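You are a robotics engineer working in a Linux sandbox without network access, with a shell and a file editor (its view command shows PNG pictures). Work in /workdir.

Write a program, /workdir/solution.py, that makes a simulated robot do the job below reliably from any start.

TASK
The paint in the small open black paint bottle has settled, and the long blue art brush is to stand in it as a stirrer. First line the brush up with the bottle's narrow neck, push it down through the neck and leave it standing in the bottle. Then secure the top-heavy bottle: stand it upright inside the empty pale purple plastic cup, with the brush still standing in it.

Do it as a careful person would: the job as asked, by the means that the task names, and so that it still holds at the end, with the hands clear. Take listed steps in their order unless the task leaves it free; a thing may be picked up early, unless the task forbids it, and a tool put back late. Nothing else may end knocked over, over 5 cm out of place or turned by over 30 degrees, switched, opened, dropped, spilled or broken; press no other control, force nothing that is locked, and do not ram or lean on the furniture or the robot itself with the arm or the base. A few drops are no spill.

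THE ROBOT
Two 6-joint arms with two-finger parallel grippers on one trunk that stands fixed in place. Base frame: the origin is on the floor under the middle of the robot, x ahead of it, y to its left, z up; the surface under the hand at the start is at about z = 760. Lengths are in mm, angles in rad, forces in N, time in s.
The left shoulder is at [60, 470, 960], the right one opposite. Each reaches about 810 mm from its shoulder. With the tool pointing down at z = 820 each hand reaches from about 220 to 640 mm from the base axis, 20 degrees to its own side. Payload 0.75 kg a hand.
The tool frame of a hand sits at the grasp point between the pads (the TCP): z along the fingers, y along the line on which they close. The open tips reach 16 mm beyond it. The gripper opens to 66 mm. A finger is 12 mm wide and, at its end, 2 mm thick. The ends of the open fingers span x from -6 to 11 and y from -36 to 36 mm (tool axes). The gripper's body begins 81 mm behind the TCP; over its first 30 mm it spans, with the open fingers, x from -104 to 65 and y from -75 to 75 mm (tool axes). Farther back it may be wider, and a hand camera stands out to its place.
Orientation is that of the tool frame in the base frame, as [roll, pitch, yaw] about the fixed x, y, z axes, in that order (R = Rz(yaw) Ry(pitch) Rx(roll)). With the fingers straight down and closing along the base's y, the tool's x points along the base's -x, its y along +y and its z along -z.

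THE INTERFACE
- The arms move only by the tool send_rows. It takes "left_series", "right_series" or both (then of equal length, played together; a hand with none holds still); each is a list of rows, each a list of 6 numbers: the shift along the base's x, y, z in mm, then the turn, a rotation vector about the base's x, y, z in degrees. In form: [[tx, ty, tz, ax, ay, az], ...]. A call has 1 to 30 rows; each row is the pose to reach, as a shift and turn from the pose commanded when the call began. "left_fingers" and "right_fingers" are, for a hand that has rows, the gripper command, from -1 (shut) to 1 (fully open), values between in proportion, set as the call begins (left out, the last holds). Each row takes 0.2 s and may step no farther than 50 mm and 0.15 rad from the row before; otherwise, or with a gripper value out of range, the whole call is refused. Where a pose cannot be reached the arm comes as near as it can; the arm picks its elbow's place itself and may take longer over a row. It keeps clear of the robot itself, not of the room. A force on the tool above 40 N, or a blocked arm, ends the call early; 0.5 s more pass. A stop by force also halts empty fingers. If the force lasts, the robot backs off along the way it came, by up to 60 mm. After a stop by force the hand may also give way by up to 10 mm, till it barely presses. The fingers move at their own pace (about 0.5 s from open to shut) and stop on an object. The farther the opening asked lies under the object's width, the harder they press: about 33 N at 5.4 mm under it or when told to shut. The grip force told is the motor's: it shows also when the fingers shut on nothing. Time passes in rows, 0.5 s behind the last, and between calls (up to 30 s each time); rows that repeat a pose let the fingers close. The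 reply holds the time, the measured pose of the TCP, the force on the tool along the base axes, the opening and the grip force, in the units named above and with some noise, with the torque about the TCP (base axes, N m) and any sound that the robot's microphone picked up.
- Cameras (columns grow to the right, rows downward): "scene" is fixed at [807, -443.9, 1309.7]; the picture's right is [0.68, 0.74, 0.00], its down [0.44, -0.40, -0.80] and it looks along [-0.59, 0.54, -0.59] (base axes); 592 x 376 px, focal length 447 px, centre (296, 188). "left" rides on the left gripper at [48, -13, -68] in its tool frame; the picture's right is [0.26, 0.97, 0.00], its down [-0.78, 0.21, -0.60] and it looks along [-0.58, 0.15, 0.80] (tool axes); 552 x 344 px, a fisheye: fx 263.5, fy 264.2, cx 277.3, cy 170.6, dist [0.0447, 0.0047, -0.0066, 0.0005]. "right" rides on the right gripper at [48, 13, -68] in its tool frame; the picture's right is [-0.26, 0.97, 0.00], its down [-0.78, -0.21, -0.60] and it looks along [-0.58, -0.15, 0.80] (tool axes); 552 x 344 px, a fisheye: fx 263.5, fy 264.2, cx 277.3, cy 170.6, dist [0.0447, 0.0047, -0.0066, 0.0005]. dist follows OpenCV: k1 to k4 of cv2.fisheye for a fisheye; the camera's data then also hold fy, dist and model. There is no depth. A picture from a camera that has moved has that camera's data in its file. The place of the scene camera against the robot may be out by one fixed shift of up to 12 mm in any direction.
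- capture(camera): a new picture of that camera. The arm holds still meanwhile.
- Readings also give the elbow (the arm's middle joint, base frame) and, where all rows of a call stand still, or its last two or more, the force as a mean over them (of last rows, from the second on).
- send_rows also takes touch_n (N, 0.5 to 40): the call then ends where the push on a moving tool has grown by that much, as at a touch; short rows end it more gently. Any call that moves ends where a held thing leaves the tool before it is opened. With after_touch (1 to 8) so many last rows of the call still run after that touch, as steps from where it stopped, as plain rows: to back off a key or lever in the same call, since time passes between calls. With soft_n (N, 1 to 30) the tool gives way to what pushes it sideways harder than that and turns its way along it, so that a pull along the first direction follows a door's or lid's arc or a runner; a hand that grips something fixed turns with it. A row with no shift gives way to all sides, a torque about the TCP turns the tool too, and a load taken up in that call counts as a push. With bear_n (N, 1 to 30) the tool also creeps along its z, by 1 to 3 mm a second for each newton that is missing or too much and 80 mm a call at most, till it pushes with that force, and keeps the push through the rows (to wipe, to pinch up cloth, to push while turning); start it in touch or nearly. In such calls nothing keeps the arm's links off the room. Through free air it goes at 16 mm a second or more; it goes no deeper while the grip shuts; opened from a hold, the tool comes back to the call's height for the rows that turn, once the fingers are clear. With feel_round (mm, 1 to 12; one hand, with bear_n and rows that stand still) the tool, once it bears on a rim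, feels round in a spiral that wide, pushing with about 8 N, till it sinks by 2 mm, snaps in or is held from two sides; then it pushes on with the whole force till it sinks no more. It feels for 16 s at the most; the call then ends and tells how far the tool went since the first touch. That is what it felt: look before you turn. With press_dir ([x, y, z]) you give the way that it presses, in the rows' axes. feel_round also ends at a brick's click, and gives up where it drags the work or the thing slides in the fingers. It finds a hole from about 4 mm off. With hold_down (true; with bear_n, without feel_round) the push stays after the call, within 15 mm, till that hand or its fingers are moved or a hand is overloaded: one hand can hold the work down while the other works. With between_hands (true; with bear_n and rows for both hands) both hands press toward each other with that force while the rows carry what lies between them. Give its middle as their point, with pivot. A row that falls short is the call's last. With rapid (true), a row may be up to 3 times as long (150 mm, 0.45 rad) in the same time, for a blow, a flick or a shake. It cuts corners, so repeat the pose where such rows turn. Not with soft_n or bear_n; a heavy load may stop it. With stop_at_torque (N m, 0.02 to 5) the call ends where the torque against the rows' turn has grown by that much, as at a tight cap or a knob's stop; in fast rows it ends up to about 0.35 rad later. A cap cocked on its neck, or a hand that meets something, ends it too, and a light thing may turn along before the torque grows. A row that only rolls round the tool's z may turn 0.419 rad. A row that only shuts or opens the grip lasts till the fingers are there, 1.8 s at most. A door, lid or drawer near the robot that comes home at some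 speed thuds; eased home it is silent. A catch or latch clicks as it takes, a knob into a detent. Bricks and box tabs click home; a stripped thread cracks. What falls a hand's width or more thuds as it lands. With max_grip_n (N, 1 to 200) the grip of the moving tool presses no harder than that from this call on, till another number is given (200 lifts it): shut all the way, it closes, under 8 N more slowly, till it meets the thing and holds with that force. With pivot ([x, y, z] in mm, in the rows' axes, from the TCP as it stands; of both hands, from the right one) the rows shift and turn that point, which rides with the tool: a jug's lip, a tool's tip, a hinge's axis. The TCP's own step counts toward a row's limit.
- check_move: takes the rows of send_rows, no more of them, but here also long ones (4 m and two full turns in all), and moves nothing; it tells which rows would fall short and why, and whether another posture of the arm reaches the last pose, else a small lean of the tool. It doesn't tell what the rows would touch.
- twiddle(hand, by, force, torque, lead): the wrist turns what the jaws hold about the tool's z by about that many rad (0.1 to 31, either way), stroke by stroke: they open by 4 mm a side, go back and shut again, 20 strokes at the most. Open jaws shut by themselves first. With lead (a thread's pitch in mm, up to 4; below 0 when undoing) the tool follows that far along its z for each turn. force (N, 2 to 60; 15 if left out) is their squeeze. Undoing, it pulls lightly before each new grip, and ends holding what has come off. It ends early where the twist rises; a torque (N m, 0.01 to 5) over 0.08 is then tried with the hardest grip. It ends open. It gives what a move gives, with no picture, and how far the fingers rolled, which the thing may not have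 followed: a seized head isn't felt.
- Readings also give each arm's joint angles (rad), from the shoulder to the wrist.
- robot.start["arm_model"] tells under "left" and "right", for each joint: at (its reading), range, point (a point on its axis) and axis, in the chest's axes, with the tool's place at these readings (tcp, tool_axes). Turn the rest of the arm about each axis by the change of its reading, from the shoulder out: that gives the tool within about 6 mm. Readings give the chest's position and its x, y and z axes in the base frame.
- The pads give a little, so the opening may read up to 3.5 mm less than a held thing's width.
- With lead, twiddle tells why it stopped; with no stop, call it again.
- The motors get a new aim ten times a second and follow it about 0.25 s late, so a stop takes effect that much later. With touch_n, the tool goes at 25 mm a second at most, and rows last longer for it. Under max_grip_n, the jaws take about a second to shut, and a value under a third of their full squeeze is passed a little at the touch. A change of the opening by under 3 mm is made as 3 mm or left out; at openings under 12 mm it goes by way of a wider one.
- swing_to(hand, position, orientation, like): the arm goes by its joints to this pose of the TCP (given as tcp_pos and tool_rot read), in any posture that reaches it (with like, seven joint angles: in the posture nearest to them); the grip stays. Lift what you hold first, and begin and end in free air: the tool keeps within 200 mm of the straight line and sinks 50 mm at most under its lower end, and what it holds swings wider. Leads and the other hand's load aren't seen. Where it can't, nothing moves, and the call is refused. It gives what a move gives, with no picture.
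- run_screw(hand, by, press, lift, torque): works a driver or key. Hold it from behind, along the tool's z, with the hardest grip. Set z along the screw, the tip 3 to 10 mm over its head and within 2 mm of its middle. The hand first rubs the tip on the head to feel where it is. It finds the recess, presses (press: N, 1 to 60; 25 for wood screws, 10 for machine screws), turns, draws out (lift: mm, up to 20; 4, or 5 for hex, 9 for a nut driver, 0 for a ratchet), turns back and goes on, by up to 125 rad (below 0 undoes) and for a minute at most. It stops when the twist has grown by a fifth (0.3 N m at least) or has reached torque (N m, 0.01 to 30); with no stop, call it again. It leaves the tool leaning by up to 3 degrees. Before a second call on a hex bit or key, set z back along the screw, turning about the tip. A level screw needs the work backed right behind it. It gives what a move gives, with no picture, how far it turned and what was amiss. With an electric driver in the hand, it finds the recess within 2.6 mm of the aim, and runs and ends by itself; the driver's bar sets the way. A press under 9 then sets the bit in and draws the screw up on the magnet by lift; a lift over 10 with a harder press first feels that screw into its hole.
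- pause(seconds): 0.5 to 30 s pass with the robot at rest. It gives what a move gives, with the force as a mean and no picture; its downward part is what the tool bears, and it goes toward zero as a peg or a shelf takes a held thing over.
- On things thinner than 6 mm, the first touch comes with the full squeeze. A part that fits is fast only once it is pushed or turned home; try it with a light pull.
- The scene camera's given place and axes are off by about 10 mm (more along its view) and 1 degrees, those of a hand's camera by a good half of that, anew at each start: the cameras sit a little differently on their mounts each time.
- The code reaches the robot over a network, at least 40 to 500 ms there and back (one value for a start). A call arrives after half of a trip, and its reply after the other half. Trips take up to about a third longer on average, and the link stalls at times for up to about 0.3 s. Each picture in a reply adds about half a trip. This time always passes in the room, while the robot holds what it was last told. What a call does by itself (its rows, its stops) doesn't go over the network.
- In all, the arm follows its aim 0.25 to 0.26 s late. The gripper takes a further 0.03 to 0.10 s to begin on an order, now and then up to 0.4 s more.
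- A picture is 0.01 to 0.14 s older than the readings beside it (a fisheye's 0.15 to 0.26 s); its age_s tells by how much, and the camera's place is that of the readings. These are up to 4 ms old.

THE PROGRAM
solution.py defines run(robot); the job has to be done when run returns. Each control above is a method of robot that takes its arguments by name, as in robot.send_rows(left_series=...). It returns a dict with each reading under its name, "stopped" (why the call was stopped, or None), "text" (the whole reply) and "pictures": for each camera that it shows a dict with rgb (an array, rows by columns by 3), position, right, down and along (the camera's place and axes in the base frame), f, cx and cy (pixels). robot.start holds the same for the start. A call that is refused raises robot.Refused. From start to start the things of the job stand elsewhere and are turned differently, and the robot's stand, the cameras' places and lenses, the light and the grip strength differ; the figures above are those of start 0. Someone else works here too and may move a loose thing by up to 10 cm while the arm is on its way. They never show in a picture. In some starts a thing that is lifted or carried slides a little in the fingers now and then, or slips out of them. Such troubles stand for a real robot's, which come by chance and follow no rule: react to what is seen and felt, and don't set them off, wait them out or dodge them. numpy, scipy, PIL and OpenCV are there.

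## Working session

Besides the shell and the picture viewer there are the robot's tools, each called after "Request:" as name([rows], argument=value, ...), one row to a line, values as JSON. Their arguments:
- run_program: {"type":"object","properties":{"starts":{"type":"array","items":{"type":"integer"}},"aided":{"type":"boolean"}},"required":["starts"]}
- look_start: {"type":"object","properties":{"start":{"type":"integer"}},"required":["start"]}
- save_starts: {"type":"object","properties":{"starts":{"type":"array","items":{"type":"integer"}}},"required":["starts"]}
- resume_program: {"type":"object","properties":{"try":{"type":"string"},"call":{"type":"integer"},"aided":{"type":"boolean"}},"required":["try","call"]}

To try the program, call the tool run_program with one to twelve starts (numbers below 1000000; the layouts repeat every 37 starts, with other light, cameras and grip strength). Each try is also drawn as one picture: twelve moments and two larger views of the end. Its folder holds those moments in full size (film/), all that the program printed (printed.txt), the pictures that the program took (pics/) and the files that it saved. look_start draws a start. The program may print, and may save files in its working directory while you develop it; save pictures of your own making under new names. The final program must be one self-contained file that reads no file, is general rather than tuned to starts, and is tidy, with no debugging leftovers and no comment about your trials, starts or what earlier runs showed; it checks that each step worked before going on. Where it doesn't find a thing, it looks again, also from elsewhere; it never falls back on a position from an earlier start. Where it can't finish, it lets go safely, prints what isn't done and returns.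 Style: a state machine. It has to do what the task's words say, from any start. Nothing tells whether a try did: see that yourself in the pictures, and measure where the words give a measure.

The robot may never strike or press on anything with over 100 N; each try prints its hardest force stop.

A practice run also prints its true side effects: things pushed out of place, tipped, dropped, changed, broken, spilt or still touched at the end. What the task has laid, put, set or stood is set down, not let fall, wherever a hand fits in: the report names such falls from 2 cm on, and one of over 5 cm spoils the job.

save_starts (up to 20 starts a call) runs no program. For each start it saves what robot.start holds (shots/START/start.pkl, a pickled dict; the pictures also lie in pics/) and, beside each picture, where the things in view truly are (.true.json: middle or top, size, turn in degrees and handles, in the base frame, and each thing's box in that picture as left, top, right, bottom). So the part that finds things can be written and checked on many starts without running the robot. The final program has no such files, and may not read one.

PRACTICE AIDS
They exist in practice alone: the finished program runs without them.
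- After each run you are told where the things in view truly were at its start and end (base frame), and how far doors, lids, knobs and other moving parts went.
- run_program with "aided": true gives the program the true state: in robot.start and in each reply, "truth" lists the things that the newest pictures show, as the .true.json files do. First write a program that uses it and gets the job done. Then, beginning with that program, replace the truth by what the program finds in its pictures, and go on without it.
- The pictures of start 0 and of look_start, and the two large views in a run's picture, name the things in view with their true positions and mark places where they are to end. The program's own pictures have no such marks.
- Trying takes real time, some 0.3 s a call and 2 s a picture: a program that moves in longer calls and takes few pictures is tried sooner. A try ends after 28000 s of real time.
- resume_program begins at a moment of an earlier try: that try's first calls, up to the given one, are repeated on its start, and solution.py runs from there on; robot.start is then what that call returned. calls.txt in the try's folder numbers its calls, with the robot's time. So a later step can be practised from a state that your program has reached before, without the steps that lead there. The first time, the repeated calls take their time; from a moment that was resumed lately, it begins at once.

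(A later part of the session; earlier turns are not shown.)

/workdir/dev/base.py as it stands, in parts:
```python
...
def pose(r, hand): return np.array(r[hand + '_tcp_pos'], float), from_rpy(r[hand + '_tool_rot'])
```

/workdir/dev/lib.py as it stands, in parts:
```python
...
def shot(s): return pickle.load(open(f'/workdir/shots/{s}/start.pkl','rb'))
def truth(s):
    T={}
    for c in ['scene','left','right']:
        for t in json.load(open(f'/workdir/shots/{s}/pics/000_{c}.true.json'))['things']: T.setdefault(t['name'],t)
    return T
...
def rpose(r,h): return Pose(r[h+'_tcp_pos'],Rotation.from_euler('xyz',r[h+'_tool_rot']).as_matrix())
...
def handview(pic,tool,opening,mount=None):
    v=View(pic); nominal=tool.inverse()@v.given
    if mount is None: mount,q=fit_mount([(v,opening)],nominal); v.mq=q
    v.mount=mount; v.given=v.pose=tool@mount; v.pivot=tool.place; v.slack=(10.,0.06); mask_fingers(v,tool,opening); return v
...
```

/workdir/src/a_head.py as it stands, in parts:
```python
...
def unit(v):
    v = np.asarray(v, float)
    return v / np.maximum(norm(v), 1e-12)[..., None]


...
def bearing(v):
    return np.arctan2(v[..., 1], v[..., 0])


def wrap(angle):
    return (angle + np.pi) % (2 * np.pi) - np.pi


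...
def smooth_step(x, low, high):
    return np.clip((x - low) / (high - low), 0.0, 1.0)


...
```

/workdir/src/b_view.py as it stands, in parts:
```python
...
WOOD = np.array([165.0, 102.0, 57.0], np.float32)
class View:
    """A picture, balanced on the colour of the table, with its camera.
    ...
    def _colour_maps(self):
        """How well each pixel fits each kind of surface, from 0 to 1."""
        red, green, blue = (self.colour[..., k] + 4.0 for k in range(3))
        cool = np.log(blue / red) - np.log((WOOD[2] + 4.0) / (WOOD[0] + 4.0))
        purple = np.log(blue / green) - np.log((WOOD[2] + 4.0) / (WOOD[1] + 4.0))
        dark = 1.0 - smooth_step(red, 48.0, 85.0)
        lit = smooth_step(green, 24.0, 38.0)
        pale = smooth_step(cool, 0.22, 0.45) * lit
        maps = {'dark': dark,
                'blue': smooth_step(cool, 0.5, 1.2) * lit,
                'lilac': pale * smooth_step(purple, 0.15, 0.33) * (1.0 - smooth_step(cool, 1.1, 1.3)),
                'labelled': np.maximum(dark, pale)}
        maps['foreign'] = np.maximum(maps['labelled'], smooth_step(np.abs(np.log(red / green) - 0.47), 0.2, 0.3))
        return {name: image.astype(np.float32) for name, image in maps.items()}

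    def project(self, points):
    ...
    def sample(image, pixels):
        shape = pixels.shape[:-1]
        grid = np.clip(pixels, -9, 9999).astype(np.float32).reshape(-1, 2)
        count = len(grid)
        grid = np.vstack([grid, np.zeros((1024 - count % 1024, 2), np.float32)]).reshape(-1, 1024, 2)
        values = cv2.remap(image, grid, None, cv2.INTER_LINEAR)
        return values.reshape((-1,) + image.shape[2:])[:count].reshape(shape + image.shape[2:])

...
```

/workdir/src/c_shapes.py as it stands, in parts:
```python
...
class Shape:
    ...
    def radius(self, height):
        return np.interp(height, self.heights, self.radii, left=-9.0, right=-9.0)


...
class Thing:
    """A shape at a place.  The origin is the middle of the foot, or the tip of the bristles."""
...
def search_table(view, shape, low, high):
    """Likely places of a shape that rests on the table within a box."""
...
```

```bash
cd /workdir; cat src/d_fingers.py dev/lib.py dev/base.py dev/exp_common.py dev/t8.py dev/grid.py
```

```text
# ---------------------------------------------------------------- the fingers in the hand's own picture

PAD_X, TIP_Z = 3.0, 16.0


def finger_outline(opening, eye):
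    """Points on the rims of both fingers near their tips (tool frame), and their outward normals."""
    points, normals = [], []
    for side in (1.0, -1.0):
        outer, near, far, outer_end, far_end = (
            np.array([x, side * (opening / 2 + y), z]) for x, y, z in
            ((8.65, 0.95, 16), (8.0, 0, 16), (-1.5, 0, 16), (15.5, 17.55, -20), (-15.85, 3.83, -25)))
        for a, b, shares, outward in ((outer, outer_end, np.linspace(0.06, 1, 16), (1, side / 2, 1)),
                                      (near, far, np.linspace(0.15, 0.85, 5), (0, -side, 1)),
                                      (far, far_end, np.linspace(0.06, 1, 16), (-1, -side, 0))):
            line = a + shares[:, None] * (b - a)
            normal = unit(np.cross(b - a, line - eye))
            points.append(line)
            normals.append(normal * np.sign(normal @ outward)[:, None])
    return np.vstack(points), np.vstack(normals)


def mask_fingers(view, tool, opening):
    """Mark the part of a hand's picture that its own fingers cover."""
    corners = np.array([(8, 0, 16), (-1.5, 0, 16), (9, 1, 16), (-29, 7, -62), (19, 25, -35), (25, 26, -44),
                        (24, 4, -44), (22, 34, -62), (-15, 30, -66), (22, 6, -66)], float)
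    shares = np.linspace(0.0, 1.0, 5)[:, None]
    solid = np.vstack([a + shares * (b - a) for a, b in itertools.combinations(corners, 2)])
    covered = np.zeros(view.valid.shape, np.uint8)
    for side in (1.0, -1.0):
        pixels = view.project(tool.apply((solid + [0.0, opening / 2, 0.0]) * [1.0, side, 1.0]))
        cv2.fillConvexPoly(covered, cv2.convexHull(np.round(pixels).astype(np.int32)), 1)
    view.valid[cv2.dilate(covered, np.ones((5, 5), np.uint8)) > 0] = 0.0


def fit_mount(shots, nominal):
    """Where a hand's camera sits in the tool frame, from (view, opening) pairs that show its fingers.

    Gives that pose and the share of the fingers' outline that agrees with it.
    """
    shifts = np.array(list(itertools.product(np.arange(-16.0, 16.1, 2.0), repeat=3)))
    score = -0.002 * norm(shifts)
    for view, opening in shots:
        view.pose = nominal
        points, normals = finger_outline(opening, nominal.place)
        light = np.log(view.colour[..., 0] + 10.0)
        outside, inside = (view.sample(light, view.project(points + k * normals - shifts[:, None])) for k in (1.5, -1.5))
        score = score + np.clip(outside - inside, -0.7, 0.7).mean(1) / len(shots)
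    mount = nominal.shifted(shifts[np.argmax(score)])
    slack = np.repeat([5.0, 0.007], 3)
    for reach in (6, 4, 3, 2, 2):
        rows, targets, weights = [], [], []
        for view, opening in shots:
            view.pose = mount
            points, normals = finger_outline(opening, mount.place)
            offset, clearness, gain = view.edges(points, normals, None, reach)
            rows.append(-np.hstack([normals, np.cross(points - mount.place, normals)]) * gain[:, None])
            targets.append(offset)
            weights.append(4.0 * clearness)
        rows, targets, weights = np.vstack(rows), np.concatenate(targets), np.concatenate(weights)
        drift = np.r_[mount.place - nominal.place, turn_vector(mount.axes @ nominal.axes.T)]
        step = robust_solution(rows, targets, weights, np.diag(1.0 / slack), -drift / slack, max(0.7, reach / 4.0))
        mount = mount.turned(step[3:], mount.place).shifted(step[:3])
    return mount, np.mean((np.abs(rows @ step - targets) < 1.0) & (weights > 1.0))


import glob,pickle,json,sys,time
for f in sorted(glob.glob('/workdir/src/*.py')): exec(compile(open(f).read(),f,'exec'))
np.set_printoptions(linewidth=200,suppress=True,precision=2)
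def shot(s): return pickle.load(open(f'/workdir/shots/{s}/start.pkl','rb'))
def truth(s):
    T={}
    for c in ['scene','left','right']:
        for t in json.load(open(f'/workdir/shots/{s}/pics/000_{c}.true.json'))['things']: T.setdefault(t['name'],t)
    return T
def loadpic(f):
    p=json.load(open(f+'.json')); p['rgb']=cv2.imread(f+'.png')[:,:,::-1]; return p
def rpose(r,h): return Pose(r[h+'_tcp_pos'],Rotation.from_euler('xyz',r[h+'_tool_rot']).as_matrix())
def canvas(v,k=2): return cv2.resize((255*np.clip(v.colour[:,:,::-1]/255.,0,1)**0.7).astype(np.uint8),None,fx=k,fy=k,interpolation=cv2.INTER_CUBIC)
def dots(im,px,col,k=2,r=1):
    for p in px:
        if np.abs(p).max()<5000: cv2.circle(im,(int((p[0]+.5)*k*8-4),int((p[1]+.5)*k*8-4)),r*8,col,-1,cv2.LINE_AA,3)
def handview(pic,tool,opening,mount=None):
    v=View(pic); nominal=tool.inverse()@v.given
    if mount is None: mount,q=fit_mount([(v,opening)],nominal); v.mq=q
    v.mount=mount; v.given=v.pose=tool@mount; v.pivot=tool.place; v.slack=(10.,0.06); mask_fingers(v,tool,opening); return v
def overlay(v,things,k=2):
    im=canvas(v,k); m=cv2.resize(v.valid,None,fx=k,fy=k)<0.5; im[m]=im[m]*0.7+np.array([60,0,0])
    for t in things:
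        p,n=t.outline(v.pose.place,4.); 
        if len(p): dots(im,v.project(p),(0,255,0),k)
    return im
def tile(ims,cols,f='/workdir/dev/g.png'):
    H=max(i.shape[0] for i in ims);W=max(i.shape[1] for i in ims); ims=[cv2.copyMakeBorder(i,0,H-i.shape[0],0,W-i.shape[1],0) for i in ims]
    while len(ims)%cols: ims.append(ims[0]*0)
    cv2.imwrite(f,np.vstack([np.hstack(ims[i:i+cols]) for i in range(0,len(ims),cols)]))
import numpy as np, cv2, pickle
from scipy.spatial.transform import Rotation as Rot
UPPER, FORE, HAND, CRANK = 305.9, 300.0, 199.7, 0.1974
SIGN = {'left': -1.0, 'right': 1.0}
def unit(v):
    v = np.asarray(v, float); return v / np.linalg.norm(v)
def rotv(v): return Rot.from_rotvec(np.asarray(v, float)).as_matrix()
def logr(R): return Rot.from_matrix(R).as_rotvec()
def rpy(R): return Rot.from_matrix(R).as_euler('xyz')
def from_rpy(a): return Rot.from_euler('xyz', a).as_matrix()
def shoulder(hand): return np.array([60., -470. * SIGN[hand], 960.])
def fk(hand, q):
    s = SIGN[hand]; a, b, c, d, e, f = q
    R = rotv([0, 0, s * a]); up = b + CRANK
    elbow = shoulder(hand) + R @ np.array([np.sin(up), 0, np.cos(up)]) * UPPER
    R = R @ rotv([0, b + c, 0])
    wrist = elbow + R[:, 2] * FORE
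    R = R @ rotv([0, 0, s * d]) @ rotv([0, e, 0]) @ rotv([0, 0, s * f])
    return wrist + R[:, 2] * HAND, R, elbow, wrist
def ik(hand, p, R):
    s = SIGN[hand]; w = p - R[:, 2] * HAND - shoulder(hand); d = np.linalg.norm(w)
    if d > UPPER + FORE - 0.5: return []
    az = np.arctan2(w[1], w[0])
    bend = np.arccos((d * d - UPPER**2 - FORE**2) / (2 * UPPER * FORE))
    up = np.arctan2(np.hypot(w[0], w[1]), w[2]) - np.arctan2(FORE * np.sin(bend), UPPER + FORE * np.cos(bend))
    b, c = up - CRANK, bend + CRANK
    M = (rotv([0, 0, az]) @ rotv([0, b + c, 0])).T @ R
    out = []
    for k in (1, -1):
        e = k * np.arccos(np.clip(M[2, 2], -1, 1))
        out.append(np.array([s * az, b, c, s * np.arctan2(k * M[1, 2], k * M[0, 2]), e, s * np.arctan2(k * M[2, 1], -k * M[2, 0])]))
    return out
def tool(az, pitch, camup):
    """z at azimuth az, pitch below horizontal; camup: +x side up"""
    z = np.array([np.cos(az) * np.cos(pitch), np.sin(az) * np.cos(pitch), -np.sin(pitch)])
    y = np.array([-np.sin(az), np.cos(az), 0.]) * (-1 if camup else 1)
    return np.column_stack([np.cross(y, z), y, z])
def q6(r, hand):
    q = r[hand + '_joint angles']; return np.array(q[:2] + q[3:], float) if isinstance(q, list) else np.delete(q, 2)
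def pose(r, hand): return np.array(r[hand + '_tcp_pos'], float), from_rpy(r[hand + '_tool_rot'])
import time
class X:
    def __init__(s, robot):
        s.robot=robot; s.r=robot.start; s.log=[]; s.truth={}
        s.note('start',s.r)
    def note(s,tag,r):
        if 'left_tcp_pos' in r: s.r=r
        for t in r.get('truth',[]) if isinstance(r.get('truth',[]),list) else r['truth'].get('things',[]):
            s.truth[t['name']]=t
        s.log.append((tag,r))
    def save(s): pickle.dump(s.log,open('log.pkl','wb'))
    def move(s,hand,p,R,step=30,hold=1,tag='',**kw):
        p0,R0=pose(s.r,hand); d=np.array(p)-p0; w=logr(R@R0.T)
        n=int(np.ceil(max(np.linalg.norm(d)/step,np.linalg.norm(w)/0.13,1)))
        rows=[list(d*(i+1)/n)+list(np.degrees(w)*(i+1)/n) for i in range(n)]
        rows+= [rows[-1]]*hold
        r=s.robot.send_rows(**{hand+'_series':[[float(v) for v in x] for x in rows]},**kw); s.note('move'+tag,r)
        s.show(hand,p,R,tag)
    def show(s,hand,p,R,tag=''):
        p1,R1=pose(s.r,hand); r=s.r
        print(tag,hand,'t',r['time'],'err',np.round(p1-p,1),np.round(np.degrees(logr(R1@R.T)),2),'F',r[hand+'_force'],'op',r[hand+'_opening'],r['stopped'],list(r.get('pictures',{})))
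    def swing(s,hand,p,R,k=0):
        q=ik(hand,np.array(p,float),R)[k]; print('q',np.round(q,2))
        r=s.robot.swing_to(hand=hand,position=[float(v) for v in p],orientation=[float(v) for v in rpy(R)],like=[float(v) for v in np.insert(q,2,0)]); s.note('swing',r); s.show(hand,p,R,'swing'); print(np.round(q6(r,hand),2))
    def cap(s,c,tag=''):
        r=s.robot.capture(camera=c); s.note('cap'+tag,r); return r['pictures'][c]
exec(open('dev/lib.py').read())
NAMES={'bottle':'black paint bottle','cup':'plastic cup','brush':'art brush'}
rec=[]; t0=time.time()
for s in range(37):
    d=shot(s); T=truth(s); 
    for c in ('scene','left','right'):
        v=View(d['pictures'][c]) if c=='scene' else handview(d['pictures'][c],rpose(d,c),66.)
        for sh in (BOTTLE,CUP,BRUSH):
            t=T[NAMES[sh.name]]; cen=np.array(t['centre'])
            for th in search_table(v,sh,(200,-450),(700,450)):
                l0=likeness(v,sh,th.origin[None],th.axis)[0]
                v.pose=v.given; fit([v],[th]); l1=likeness(v,sh,th.origin[None],th.axis)[0]
                mid=th.at(112.5) if sh is BRUSH else th.origin
                err=norm((mid-cen)[:2]); ok=err<(45 if c=='scene' else 70)
                fl=0
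                if sh is BRUSH: fl=np.degrees(wrap(bearing(-th.axis)-np.radians(t['yaw'])))
                rec.append((s,c,sh.name,ok,l0,l1,th.support,err,fl)); v.pose=v.given
pickle.dump(rec,open('dev/rec.pkl','wb')); print(time.time()-t0)
for name in NAMES:
    for c in ('scene','hand'):
        R=[r for r in rec if r[2]==name and (r[1]=='scene')==(c=='scene')]
        best={}
        for r in R:
            if r[3] and abs(r[8])<90 and r[5]*r[6]>best.get(r[:2],(0,))[0]: best[r[:2]]=(r[5]*r[6],r)
        g=sorted(best.values(),key=lambda x:x[0])
        print(name,c,'true n',len(g),'err med/max',np.median([x[1][7] for x in g]).round(),np.max([x[1][7] for x in g]).round(),'score pct',np.percentile([x[0] for x in g],[10,25,50,90]),' low:',[(x[1][0],x[1][1][0],round(float(x[1][5]),2),round(float(x[1][6]),2)) for x in g[:5]])
        b=sorted([r for r in R if not r[3]],key=lambda r:-r[5]*r[6]); print('    false',[(r[0],r[1][0],round(float(r[5]),2),round(float(r[6]),2),int(r[7])) for r in b[:6]])
        if name=='brush':
            b=[(r[0],r[1][0],round(float(r[5]*r[6]),2),round(float(best.get(r[:2],(0,))[0]),2)) for r in R if r[3] and abs(r[8])>90 and r[5]*r[6]>best.get(r[:2],(0,))[0]*0.95 and r[5]*r[6]>0.3]; print('    flipped',b)
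import sys,cv2,numpy as np
# grid.py out cols scale files...
out,cols,sc=sys.argv[1],int(sys.argv[2]),float(sys.argv[3]); ims=[]
for f in sys.argv[4:]:
    im=cv2.imread(f); im=(255*(im/255.)**0.7).astype(np.uint8)
    im=cv2.copyMakeBorder(im,0,max(0,376-im.shape[0]),0,max(0,592-im.shape[1]),0)
    cv2.putText(im,f.split('/')[-1][:-4],(5,370),0,0.5,(0,255,255),1)
    ims.append(cv2.resize(im,None,fx=sc,fy=sc,interpolation=cv2.INTER_CUBIC if sc>1 else cv2.INTER_AREA))
while len(ims)%cols: ims.append(ims[0]*0)
cv2.imwrite(out,np.vstack([np.hstack(ims[i:i+cols]) for i in range(0,len(ims),cols)]))
```

View /workdir/start0/pics/000_scene.png

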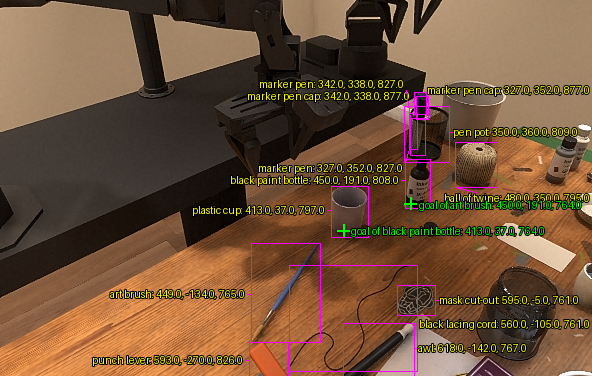

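```bash
cd /workdir; cat dev/t9.py dev/t10.py dev/t11.py; python -c "
exec(open('dev/lib.py').read())
T=truth(0)
for k,v in T.items(): print(k,{a:b for a,b in v.items() if a not in('name','box')})
"; cat dev/e3.py; cat runs/006_start25/printed.txt | head -50; ls runs/004_start5/pics runs/006_start25/pics | grep png | tr '\n' ' '
```

```text
exec(open('dev/lib.py').read())
ims=[]
for s in (0,1,3,4,6,9,13,14,17,18,22,27,33,35):
    d=shot(s); T=truth(s); t=T['art brush']; row=[]
    for c in ('scene','right'):
        v=View(d['pictures'][c]) if c=='scene' else handview(d['pictures'][c],rpose(d,c),66.)
        f=search_table(v,BRUSH,(200,-450),(700,450))
        if not f: row.append(np.zeros((60,900,3),np.uint8)); continue
        th=f[0]
        if abs(wrap(bearing(-th.axis)-np.radians(t['yaw'])))>1.57: th=Thing(BRUSH,2*th.middle-th.origin,-th.axis)
        fit([v],[th])
        H,W=np.meshgrid(np.arange(-30,270,1/3),np.arange(-10,10,1/3)); side=unit(np.cross(th.axis,th.middle-v.pose.place))
        im=v.sample(v.colour,v.project(th.at(H)+W[...,None]*side)); im=(255*np.clip(im[:,:,::-1]/255,0,1)**0.8).astype(np.uint8)
        for h in (0,30,60,225): im[:8,(h+30)*3]=(0,255,0)
        row.append(im)
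    ims.append(np.hstack(row))
cv2.imwrite('dev/g.png',np.vstack(ims))
exec(open('dev/lib.py').read())
ims=[]
def crop(v,th,txt):
    im=overlay(v,[th],3); c=(v.project(th.middle)*3).astype(int); im=cv2.copyMakeBorder(im,150,150,150,150,0); c=np.clip(c,0,[v.width*3,v.height*3])
    im=im[c[1]+30:c[1]+270,c[0]+30:c[0]+270].copy(); m=cv2.copyMakeBorder(cv2.resize(v.maps[th.shape.kind],None,fx=3,fy=3),150,150,150,150,0)[c[1]+30:c[1]+270,c[0]+30:c[0]+270]
    cv2.putText(im,txt,(3,15),0,0.5,(0,255,255),1); return np.vstack([im,cv2.cvtColor((m*255).astype(np.uint8),cv2.COLOR_GRAY2BGR)])
for sh,cases in ((CUP,[(5,'scene'),(12,'scene'),(1,'scene'),(22,'scene'),(8,'scene'),(35,'scene'),(4,'scene')]),(BOTTLE,[(18,'scene'),(28,'scene'),(8,'scene'),(15,'scene'),(26,'left'),(28,'right'),(7,'left')])):
    for n,(s,c) in enumerate(cases):
        d=shot(s); v=View(d['pictures'][c]) if c=='scene' else handview(d['pictures'][c],rpose(d,c),66.)
        cen=np.array(truth(s)['plastic cup' if sh is CUP else 'black paint bottle']['centre'])
        want=n<(5 if sh is CUP else 2)
        f=[t for t in search_table(v,sh,(200,-450),(700,450)) if (norm((t.origin-cen)[:2])<55)==want]
        th=f[0]; fit([v],[th]); ims.append(crop(v,th,f'{s}{c} {want} {th.support:.2f}'))
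tile(ims,7)
exec(open('dev/lib.py').read())
S={'wall':[],'in':[],'wood':[],'shadow':[],'other':[]}
for s in range(37):
    d=shot(s); cen=np.array(truth(s)['plastic cup']['centre'])
    for c in ('scene','right'):
        v=View(d['pictures'][c]) if c=='scene' else handview(d['pictures'][c],rpose(d,c),66.)
        f=[t for t in search_table(v,CUP,(200,-450),(700,450)) if norm((t.origin-cen)[:2])<55]
        if not f: continue
        th=f[0]; fit([v],[th])
        if th.support<0.4: continue
        tw=unit(flat(v.pose.place-th.origin)); a=bearing(tw)+np.linspace(-1,1,7)
        P=np.vstack([th.at(h)+heading(a)*CUP.radius(h) for h in (8,20,35,50)]); P=P[v.sees(P)]
        if norm(flat(v.pose.place-th.origin))>150: S['wall'].append(v.sample(v.colour,v.project(P)))
        P=np.vstack([th.at(73.)+heading(np.linspace(0,6,7))*r for r in (8,16,23)]); S['in'].append(v.sample(v.colour,v.project(P[v.sees(P)])))
        P=np.vstack([th.at(0.)+heading(bearing(tw)+np.linspace(-1.2,1.2,12))*r for r in (32,45)]); P=P[(P[:,0]>330)&v.sees(P)]; S['shadow'].append(v.sample(v.colour,v.project(P)))
        col=v.colour[v.valid>0][::1500]; S['other'].append(col)
im=np.zeros((700,1000,3),np.uint8)
for k,col in (('other',(90,90,90)),('shadow',(0,140,255)),('wall',(0,255,0)),('in',(255,0,255))):
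    C=np.vstack(S[k])+4; cool=np.log(C[:,2]/C[:,0])-np.log(61/169); tint=np.log(C[:,0]/169)*0.55+np.log(C[:,2]/61)*0.45-np.log(C[:,1]/106)
    print(k,len(C),np.percentile(cool,[2,10,50,90,98]),np.percentile(tint,[2,10,50,90,98]),np.percentile(C[:,1],[2,10,50,90,98]))
    for a,b in zip(cool,tint): cv2.circle(im,(int(300+a*600),int(450-b*2000)),1,col,-1)
for a in np.arange(-0.4,1.2,0.2): cv2.putText(im,f'{a:.1f}',(int(290+a*600),690),0,0.5,(255,255,255)); im[:,int(300+a*600)]//=1; cv2.line(im,(int(300+a*600),0),(int(300+a*600),680),(50,50,50))
for b in np.arange(-0.1,0.22,0.05): cv2.putText(im,f'{b:.2f}',(0,int(450-b*2000)),0,0.5,(255,255,255)); cv2.line(im,(50,int(450-b*2000)),(999,int(450-b*2000)),(50,50,50))
cv2.imwrite('dev/g.png',im)
art brush {'centre': [449.0, -134.0, 765.0], 'size': [225.0, 9.0, 10.0], 'yaw': -69.0, 'tilt': 0, 'foot_top_z': [760.0, 770.0]}
paint black {'top': [450.0, 191.0, 764.0], 'size': [22.0, 22.0], 'yaw': 84.0}
black paint bottle {'centre': [450.0, 191.0, 808.0], 'size': [35.0, 35.0, 96.0], 'yaw': 84.0, 'tilt': 0, 'foot_top_z': [760.0, 856.0]}
lilac cup {'top': [413.0, 37.0, 764.0], 'size': [33.0, 33.0], 'yaw': -160.0}
marker pen cap {'centre': [342.0, 338.0, 877.0], 'size': [18.0, 18.0, 45.0], 'yaw': 90.0, 'tilt': 0, 'foot_top_z': [854.0, 899.0]}
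plastic cup {'centre': [413.0, 37.0, 797.0], 'size': [62.0, 60.0, 73.0], 'yaw': -160.0, 'tilt': 0, 'foot_top_z': [760.0, 833.0]}
black lacing cord {'centre': [560.0, -105.0, 761.0], 'corners': [[552.0, 52.0, 761.0], [550.0, -222.0, 761.0], [594.0, -182.0, 761.0], [554.0, 54.0, 761.0]], 'top_z': 761.0}
marker pen {'centre': [342.0, 338.0, 827.0], 'size': [18.0, 18.0, 126.0], 'yaw': 90.0, 'tilt': 0, 'foot_top_z': [764.0, 890.0]}
punch lever {'centre': [593.0, -270.0, 826.0], 'handles': [[566.0, -270.0, 844.0]], 'moves': 'turns', 'axis': [0.0, -1.0, 0.0], 'pivot': [657.0, -270.0, 797.0], 'now': -0.0, 'shut_open': [0.0, 24.0]}
awl {'centre': [618.0, -142.0, 767.0], 'size': [176.0, 14.0, 14.0], 'yaw': -93.0, 'tilt': 9, 'foot_top_z': [759.0, 775.0]}
pen pot {'centre': [350.0, 360.0, 809.0], 'size': [80.0, 80.0, 98.0], 'yaw': 90.0, 'tilt': 0, 'foot_top_z': [760.0, 858.0]}
mask cut-out {'centre': [595.0, -5.0, 761.0], 'size': [51.0, 76.0, 1.0], 'yaw': -180.0, 'tilt': 0, 'foot_top_z': [760.0, 761.0]}
ball of twine {'centre': [480.0, 350.0, 795.0], 'size': [73.0, 73.0, 70.0], 'yaw': 90.0, 'tilt': 0, 'foot_top_z': [760.0, 830.0]}
lever punch {'centre': [602.0, -270.0, 782.0], 'size': [62.0, 134.0, 43.0], 'yaw': 90.0, 'tilt': 0, 'foot_top_z': [760.0, 803.0]}
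def run(robot):
    x=X(robot)
    bo=np.array(x.truth['black paint bottle']['centre']); br=np.array(x.truth['art brush']['centre']); cu=np.array(x.truth['plastic cup']['centre'])
    az=np.arctan2(*(bo-shoulder('left'))[[1,0]])
    R=tool(az,np.radians(38),False); u=np.array([np.cos(az),np.sin(az),0])
    p=np.array([bo[0],bo[1],815.])-u*40
    x.swing('left',p+[0,0,120],R,int(np.argmin([abs(q[3]) for q in ik('left',p,R)])))
    x.move('left',p-u*30,R); x.move('left',p,R);x.move('left',p,R); x.cap('left'); x.cap('scene')
    x.move('left',p+[0,0,35]+u*15,R); x.cap('left'); x.move('left',p+[0,0,150],R)
    az=np.arctan2(*(cu-shoulder('right'))[[1,0]])
    R=tool(az,np.radians(38),False); u=np.array([np.cos(az),np.sin(az),0])
    p=np.array([cu[0],cu[1],810.])-u*75
    x.swing('right',p+[0,0,120],R,int(np.argmin([abs(q[3]) for q in ik('right',p,R)])))
    x.move('right',p-u*30,R); x.move('right',p,R);x.move('right',p,R); x.cap('right'); x.cap('scene')
    x.move('right',p+[0,0,150],R)
    R=tool(0,np.pi/2,False); p=np.array([cu[0]+30,cu[1],880.])
    x.swing('right',p+[0,0,60],R); x.move('right',p,R); x.cap('right')
    yaw=np.radians(x.truth['art brush']['yaw']); u=np.array([np.cos(yaw),np.sin(yaw),0]); v=np.cross([0,0,-1],u)
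    R=np.column_stack([v,np.cross([0,0,-1],v),[0,0,-1]])
    if R[0,0]>0: R=R@rotv([0,0,np.pi])
    for s,z in ((0,900),(0,840),(80,800),(0,800),(-80,800)):
        p=np.array([br[0],br[1],z])+u*s-R[:,0]*(z-765+68)*0.25+R[:,0]*48
        x.move('right',p,R); x.move('right',p,R); x.cap('right')
    x.save()
q [ 0.81  0.24  1.97  3.14 -0.02  3.14]
swing left t 2.7 err [ -2.1  -0.1 -17.8] [1.42 1.71 0.16] F [9.0, -11.1, -3.3] op 66.1 None []
[ 0.81  0.28  1.96  0.02  0.03 -0.01]
 left t 4.5 err [-0.6  0.9 14.6] [-1.1  -1.45 -0.3 ] F [3.0, -2.5, 6.1] op 66.1 None []
 left t 5.8 err [-1.7  2.6 -3.6] [ 0.18  0.35 -0.05] F [-9.1, 6.5, 4.4] op 66.1 None []
 left t 7.0 err [ 1.3  1.2 -1.9] [0.44 0.25 0.16] F [-6.4, 8.6, 5.5] op 66.1 None []
 left t 9.0 err [ -1.9   2.  -17.5] [1.18 1.22 0.33] F [-1.2, 0.5, -9.8] op 66.1 None []
 left t 11.4 err [ 3.1 -3.6  0.5] [-0.36 -0.07 -0.25] F [1.8, 0.3, -10.3] op 66.1 None []
q [ 1.1   0.06  2.26 -0.   -0.08  0.  ]
swing right t 14.2 err [ -0.3  -1.8 -17.3] [-2.2   1.18 -0.22] F [6.9, 13.7, -6.7] op 66.1 None []
[ 1.1   0.09  2.26  0.01 -0.07 -0.01]
 right t 15.7 err [ 2.7  3.  21.8] [ 1.7  -0.87 -0.02] F [3.0, 2.4, 7.7] op 66.1 None []
 right t 16.7 err [-11.  -23.9  20.6] [ 1.7  -0.87 -0.02] F [1.4, 0.7, 7.6] op 66.1 None []
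 right t 17.6 err [-11.1 -24.   20.4] [ 1.7  -0.87 -0.02] F [0.9, 1.1, 6.9] op 66.1 None []
 right t 20.2 err [ -3.8  -4.8 -18.6] [-1.73  0.84  0.2 ] F [0.3, 2.0, -11.1] op 66.1 None []
q [ 1.06  0.72  0.86 -0.    1.55  1.06]
Traceback (most recent call last):
  File "solution.py", line 83, in run
    x.swing('right',p+[0,0,60],R); x.move('right',p,R); x.cap('right')
    ~~~~~~~^^^^^^^^^^^^^^^^^^^^^^
  File "solution.py", line 64, in swing
    r=s.robot.swing_to(hand=hand,position=[float(v) for v in p],orientation=[float(v) for v in rpy(R)],like=[float(v) for v in np.insert(q,2,0)]); s.note('swing',r); s.show(hand,p,R,'swing'); print(np.round(q6(r,hand),2))
Refused: it found no way there; nothing moved
000_left.png 000_right.png 000_scene.png 006_left.png 007_scene.png 011_left.png 012_scene.png 040_right.png 041_scene.png 045_right.png 046_scene.png 048_right.png 050_right.png 052_right.png 000_left.png 000_right.png 000_scene.png 006_left.png 007_scene.png 009_left.png 016_right.png 017_scene.png 
```

```bash
cd /workdir; python dev/grid.py dev/g.png 3 1 runs/004_start5/pics/{006_left,011_left,040_right,045_right,048_right,050_right}.png runs/006_start25/pics/{006_left,016_right,017_scene}.png
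```

```text
(no output)
```

View /workdir/dev/g.png

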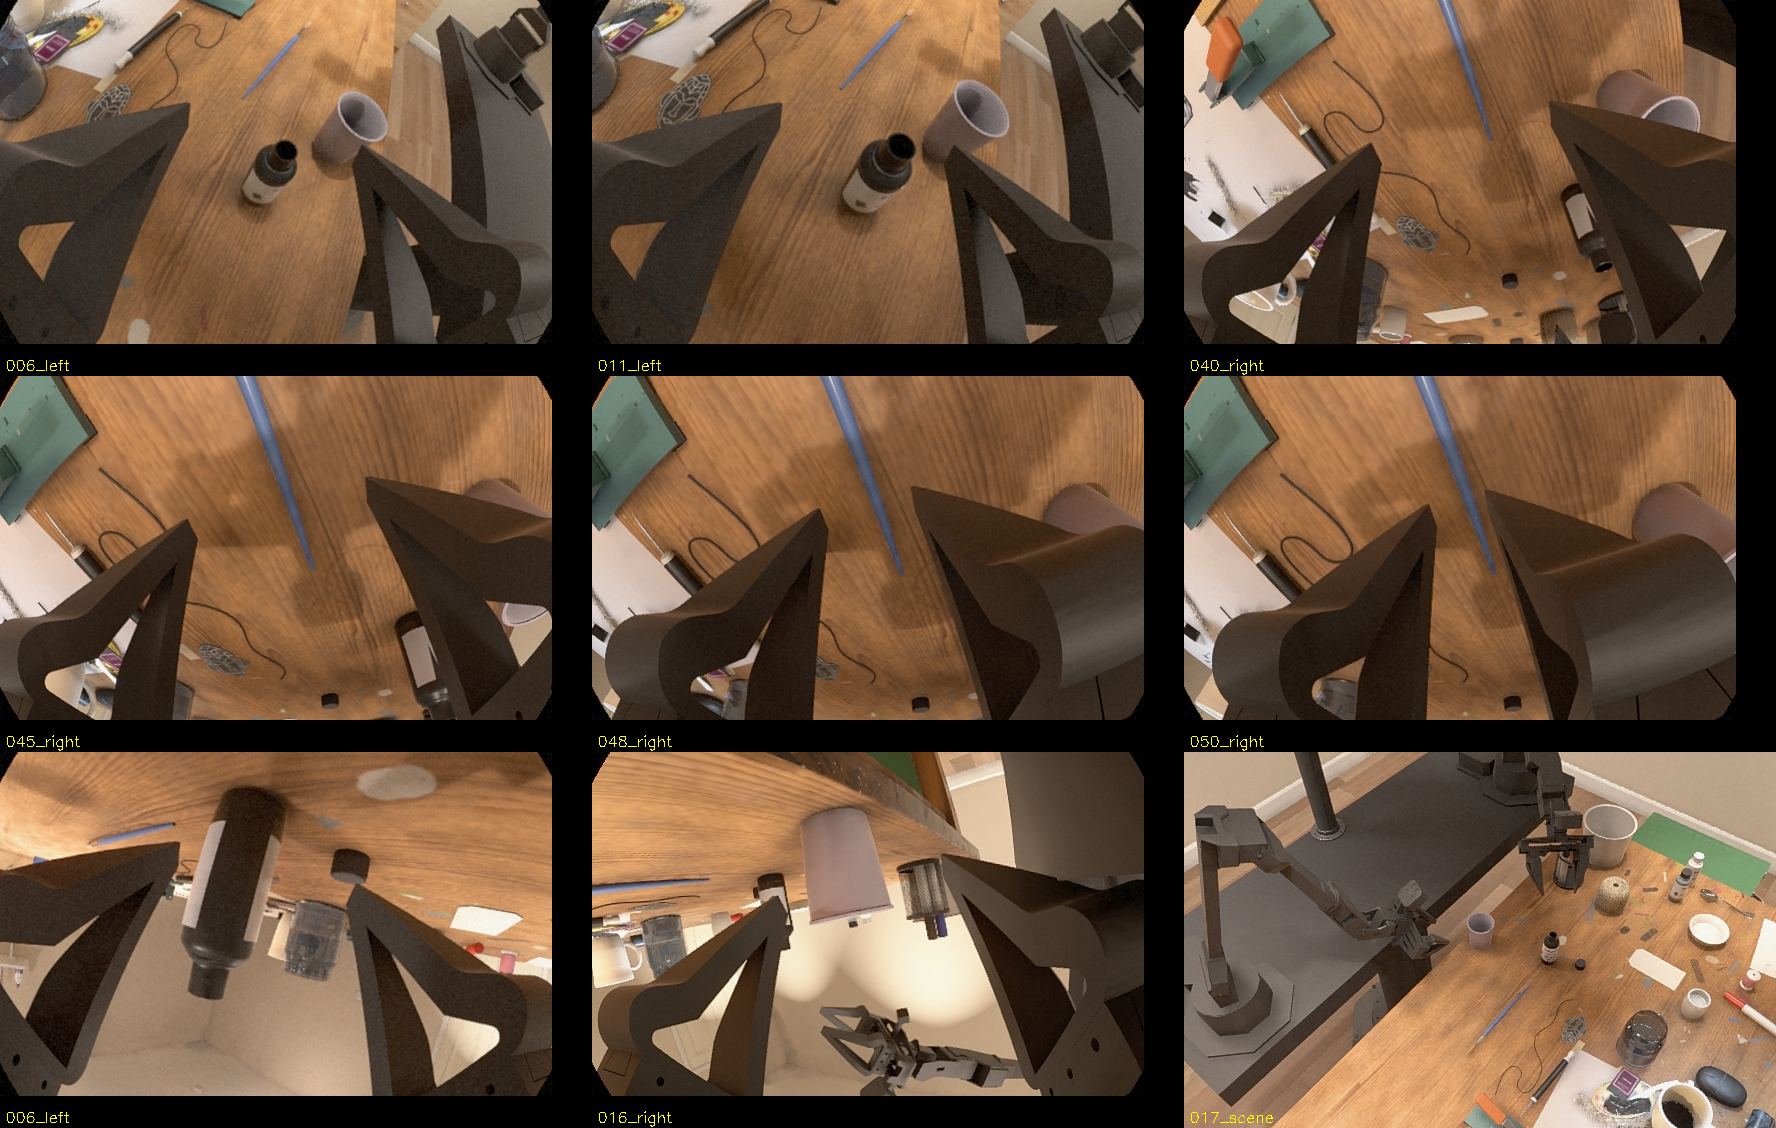

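```bash
cd /workdir; python - <<'E'
import re
s=open('src/b_view.py').read()
old=s[s.index("        red, green, blue = (self.colour[..., k] + 4.0"):s.index("        return {name: image.astype")]
new='''        red, green, blue = (np.log((self.colour[..., k] + 4.0) / (WOOD[k] + 4.0)) for k in range(3))
        cool = blue - red
        purple = 0.55 * red + 0.45 * blue - green
        dark = 1.0 - smooth_step(self.colour[..., 0], 44.0, 81.0)
        lit = smooth_step(self.colour[..., 1], 20.0, 34.0)
        pale = smooth_step(cool, 0.22, 0.45) * lit
        maps = {'dark': dark,
                'blue': smooth_step(cool, 0.5, 1.2) * lit,
                'bluish': smooth_step(purple, 0.0, 0.25) * smooth_step(cool, 0.1, 0.5) * lit,
                'lilac': (smooth_step(purple, 0.03, 0.06) * smooth_step(cool, 0.05, 0.2)
                          * (1.0 - smooth_step(cool, 1.0, 1.2)) * smooth_step(self.colour[..., 1], 12.0, 24.0)),
                'labelled': np.maximum(dark, pale)}
        maps['foreign'] = np.maximum(maps['labelled'], smooth_step(np.abs(red - green), 0.18, 0.28))
'''
s=s.replace(old,new); open('src/b_view.py','w').write(s)
E
cat > dev/t12.py <<'E'
exec(open('dev/lib.py').read())
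ims=[]
cases=[]
for s in (0,1,3,4,6,9,13,14,17,18):
    d=shot(s); T=truth(s); t=T['art brush']; row=[]
    for c in ('scene','right'):
        v=View(d['pictures'][c]) if c=='scene' else handview(d['pictures'][c],rpose(d,c),66.)
        f=search_table(v,BRUSH,(200,-450),(700,450))
        if not f: row.append(np.zeros((100,900,3),np.uint8)); continue
        th=f[0]
        if abs(wrap(bearing(-th.axis)-np.radians(t['yaw'])))>1.57: th=Thing(BRUSH,2*th.middle-th.origin,-th.axis)
        fit([v],[th])
        H,W=np.meshgrid(np.arange(-30,270,1/3),np.arange(-10,10,1/3)); side=unit(np.cross(th.axis,th.middle-v.pose.place))
        px=v.project(th.at(H)+W[...,None]*side)
        im=v.sample(v.colour,px); im=(255*np.clip(im[:,:,::-1]/255,0,1)**0.8).astype(np.uint8)
        pl=np.zeros((60,900,3),np.uint8)
        for k,col in (('blue',(255,128,0)),('bluish',(0,255,255))):
            a=v.sample(v.maps[k],px).sum(0)/3
            pl[np.clip(59-a*5,0,59).astype(int),np.arange(900)]=col
        pl[np.clip(59-BRUSH.radius(H[0])*10,0,59).astype(int),np.arange(900)]=(0,255,0)
        row.append(np.vstack([im[10:50],pl]))
    ims.append(np.hstack(row))
cv2.imwrite('dev/g.png',np.vstack(ims))
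E
python dev/t12.py
```

```text
(no output)
```

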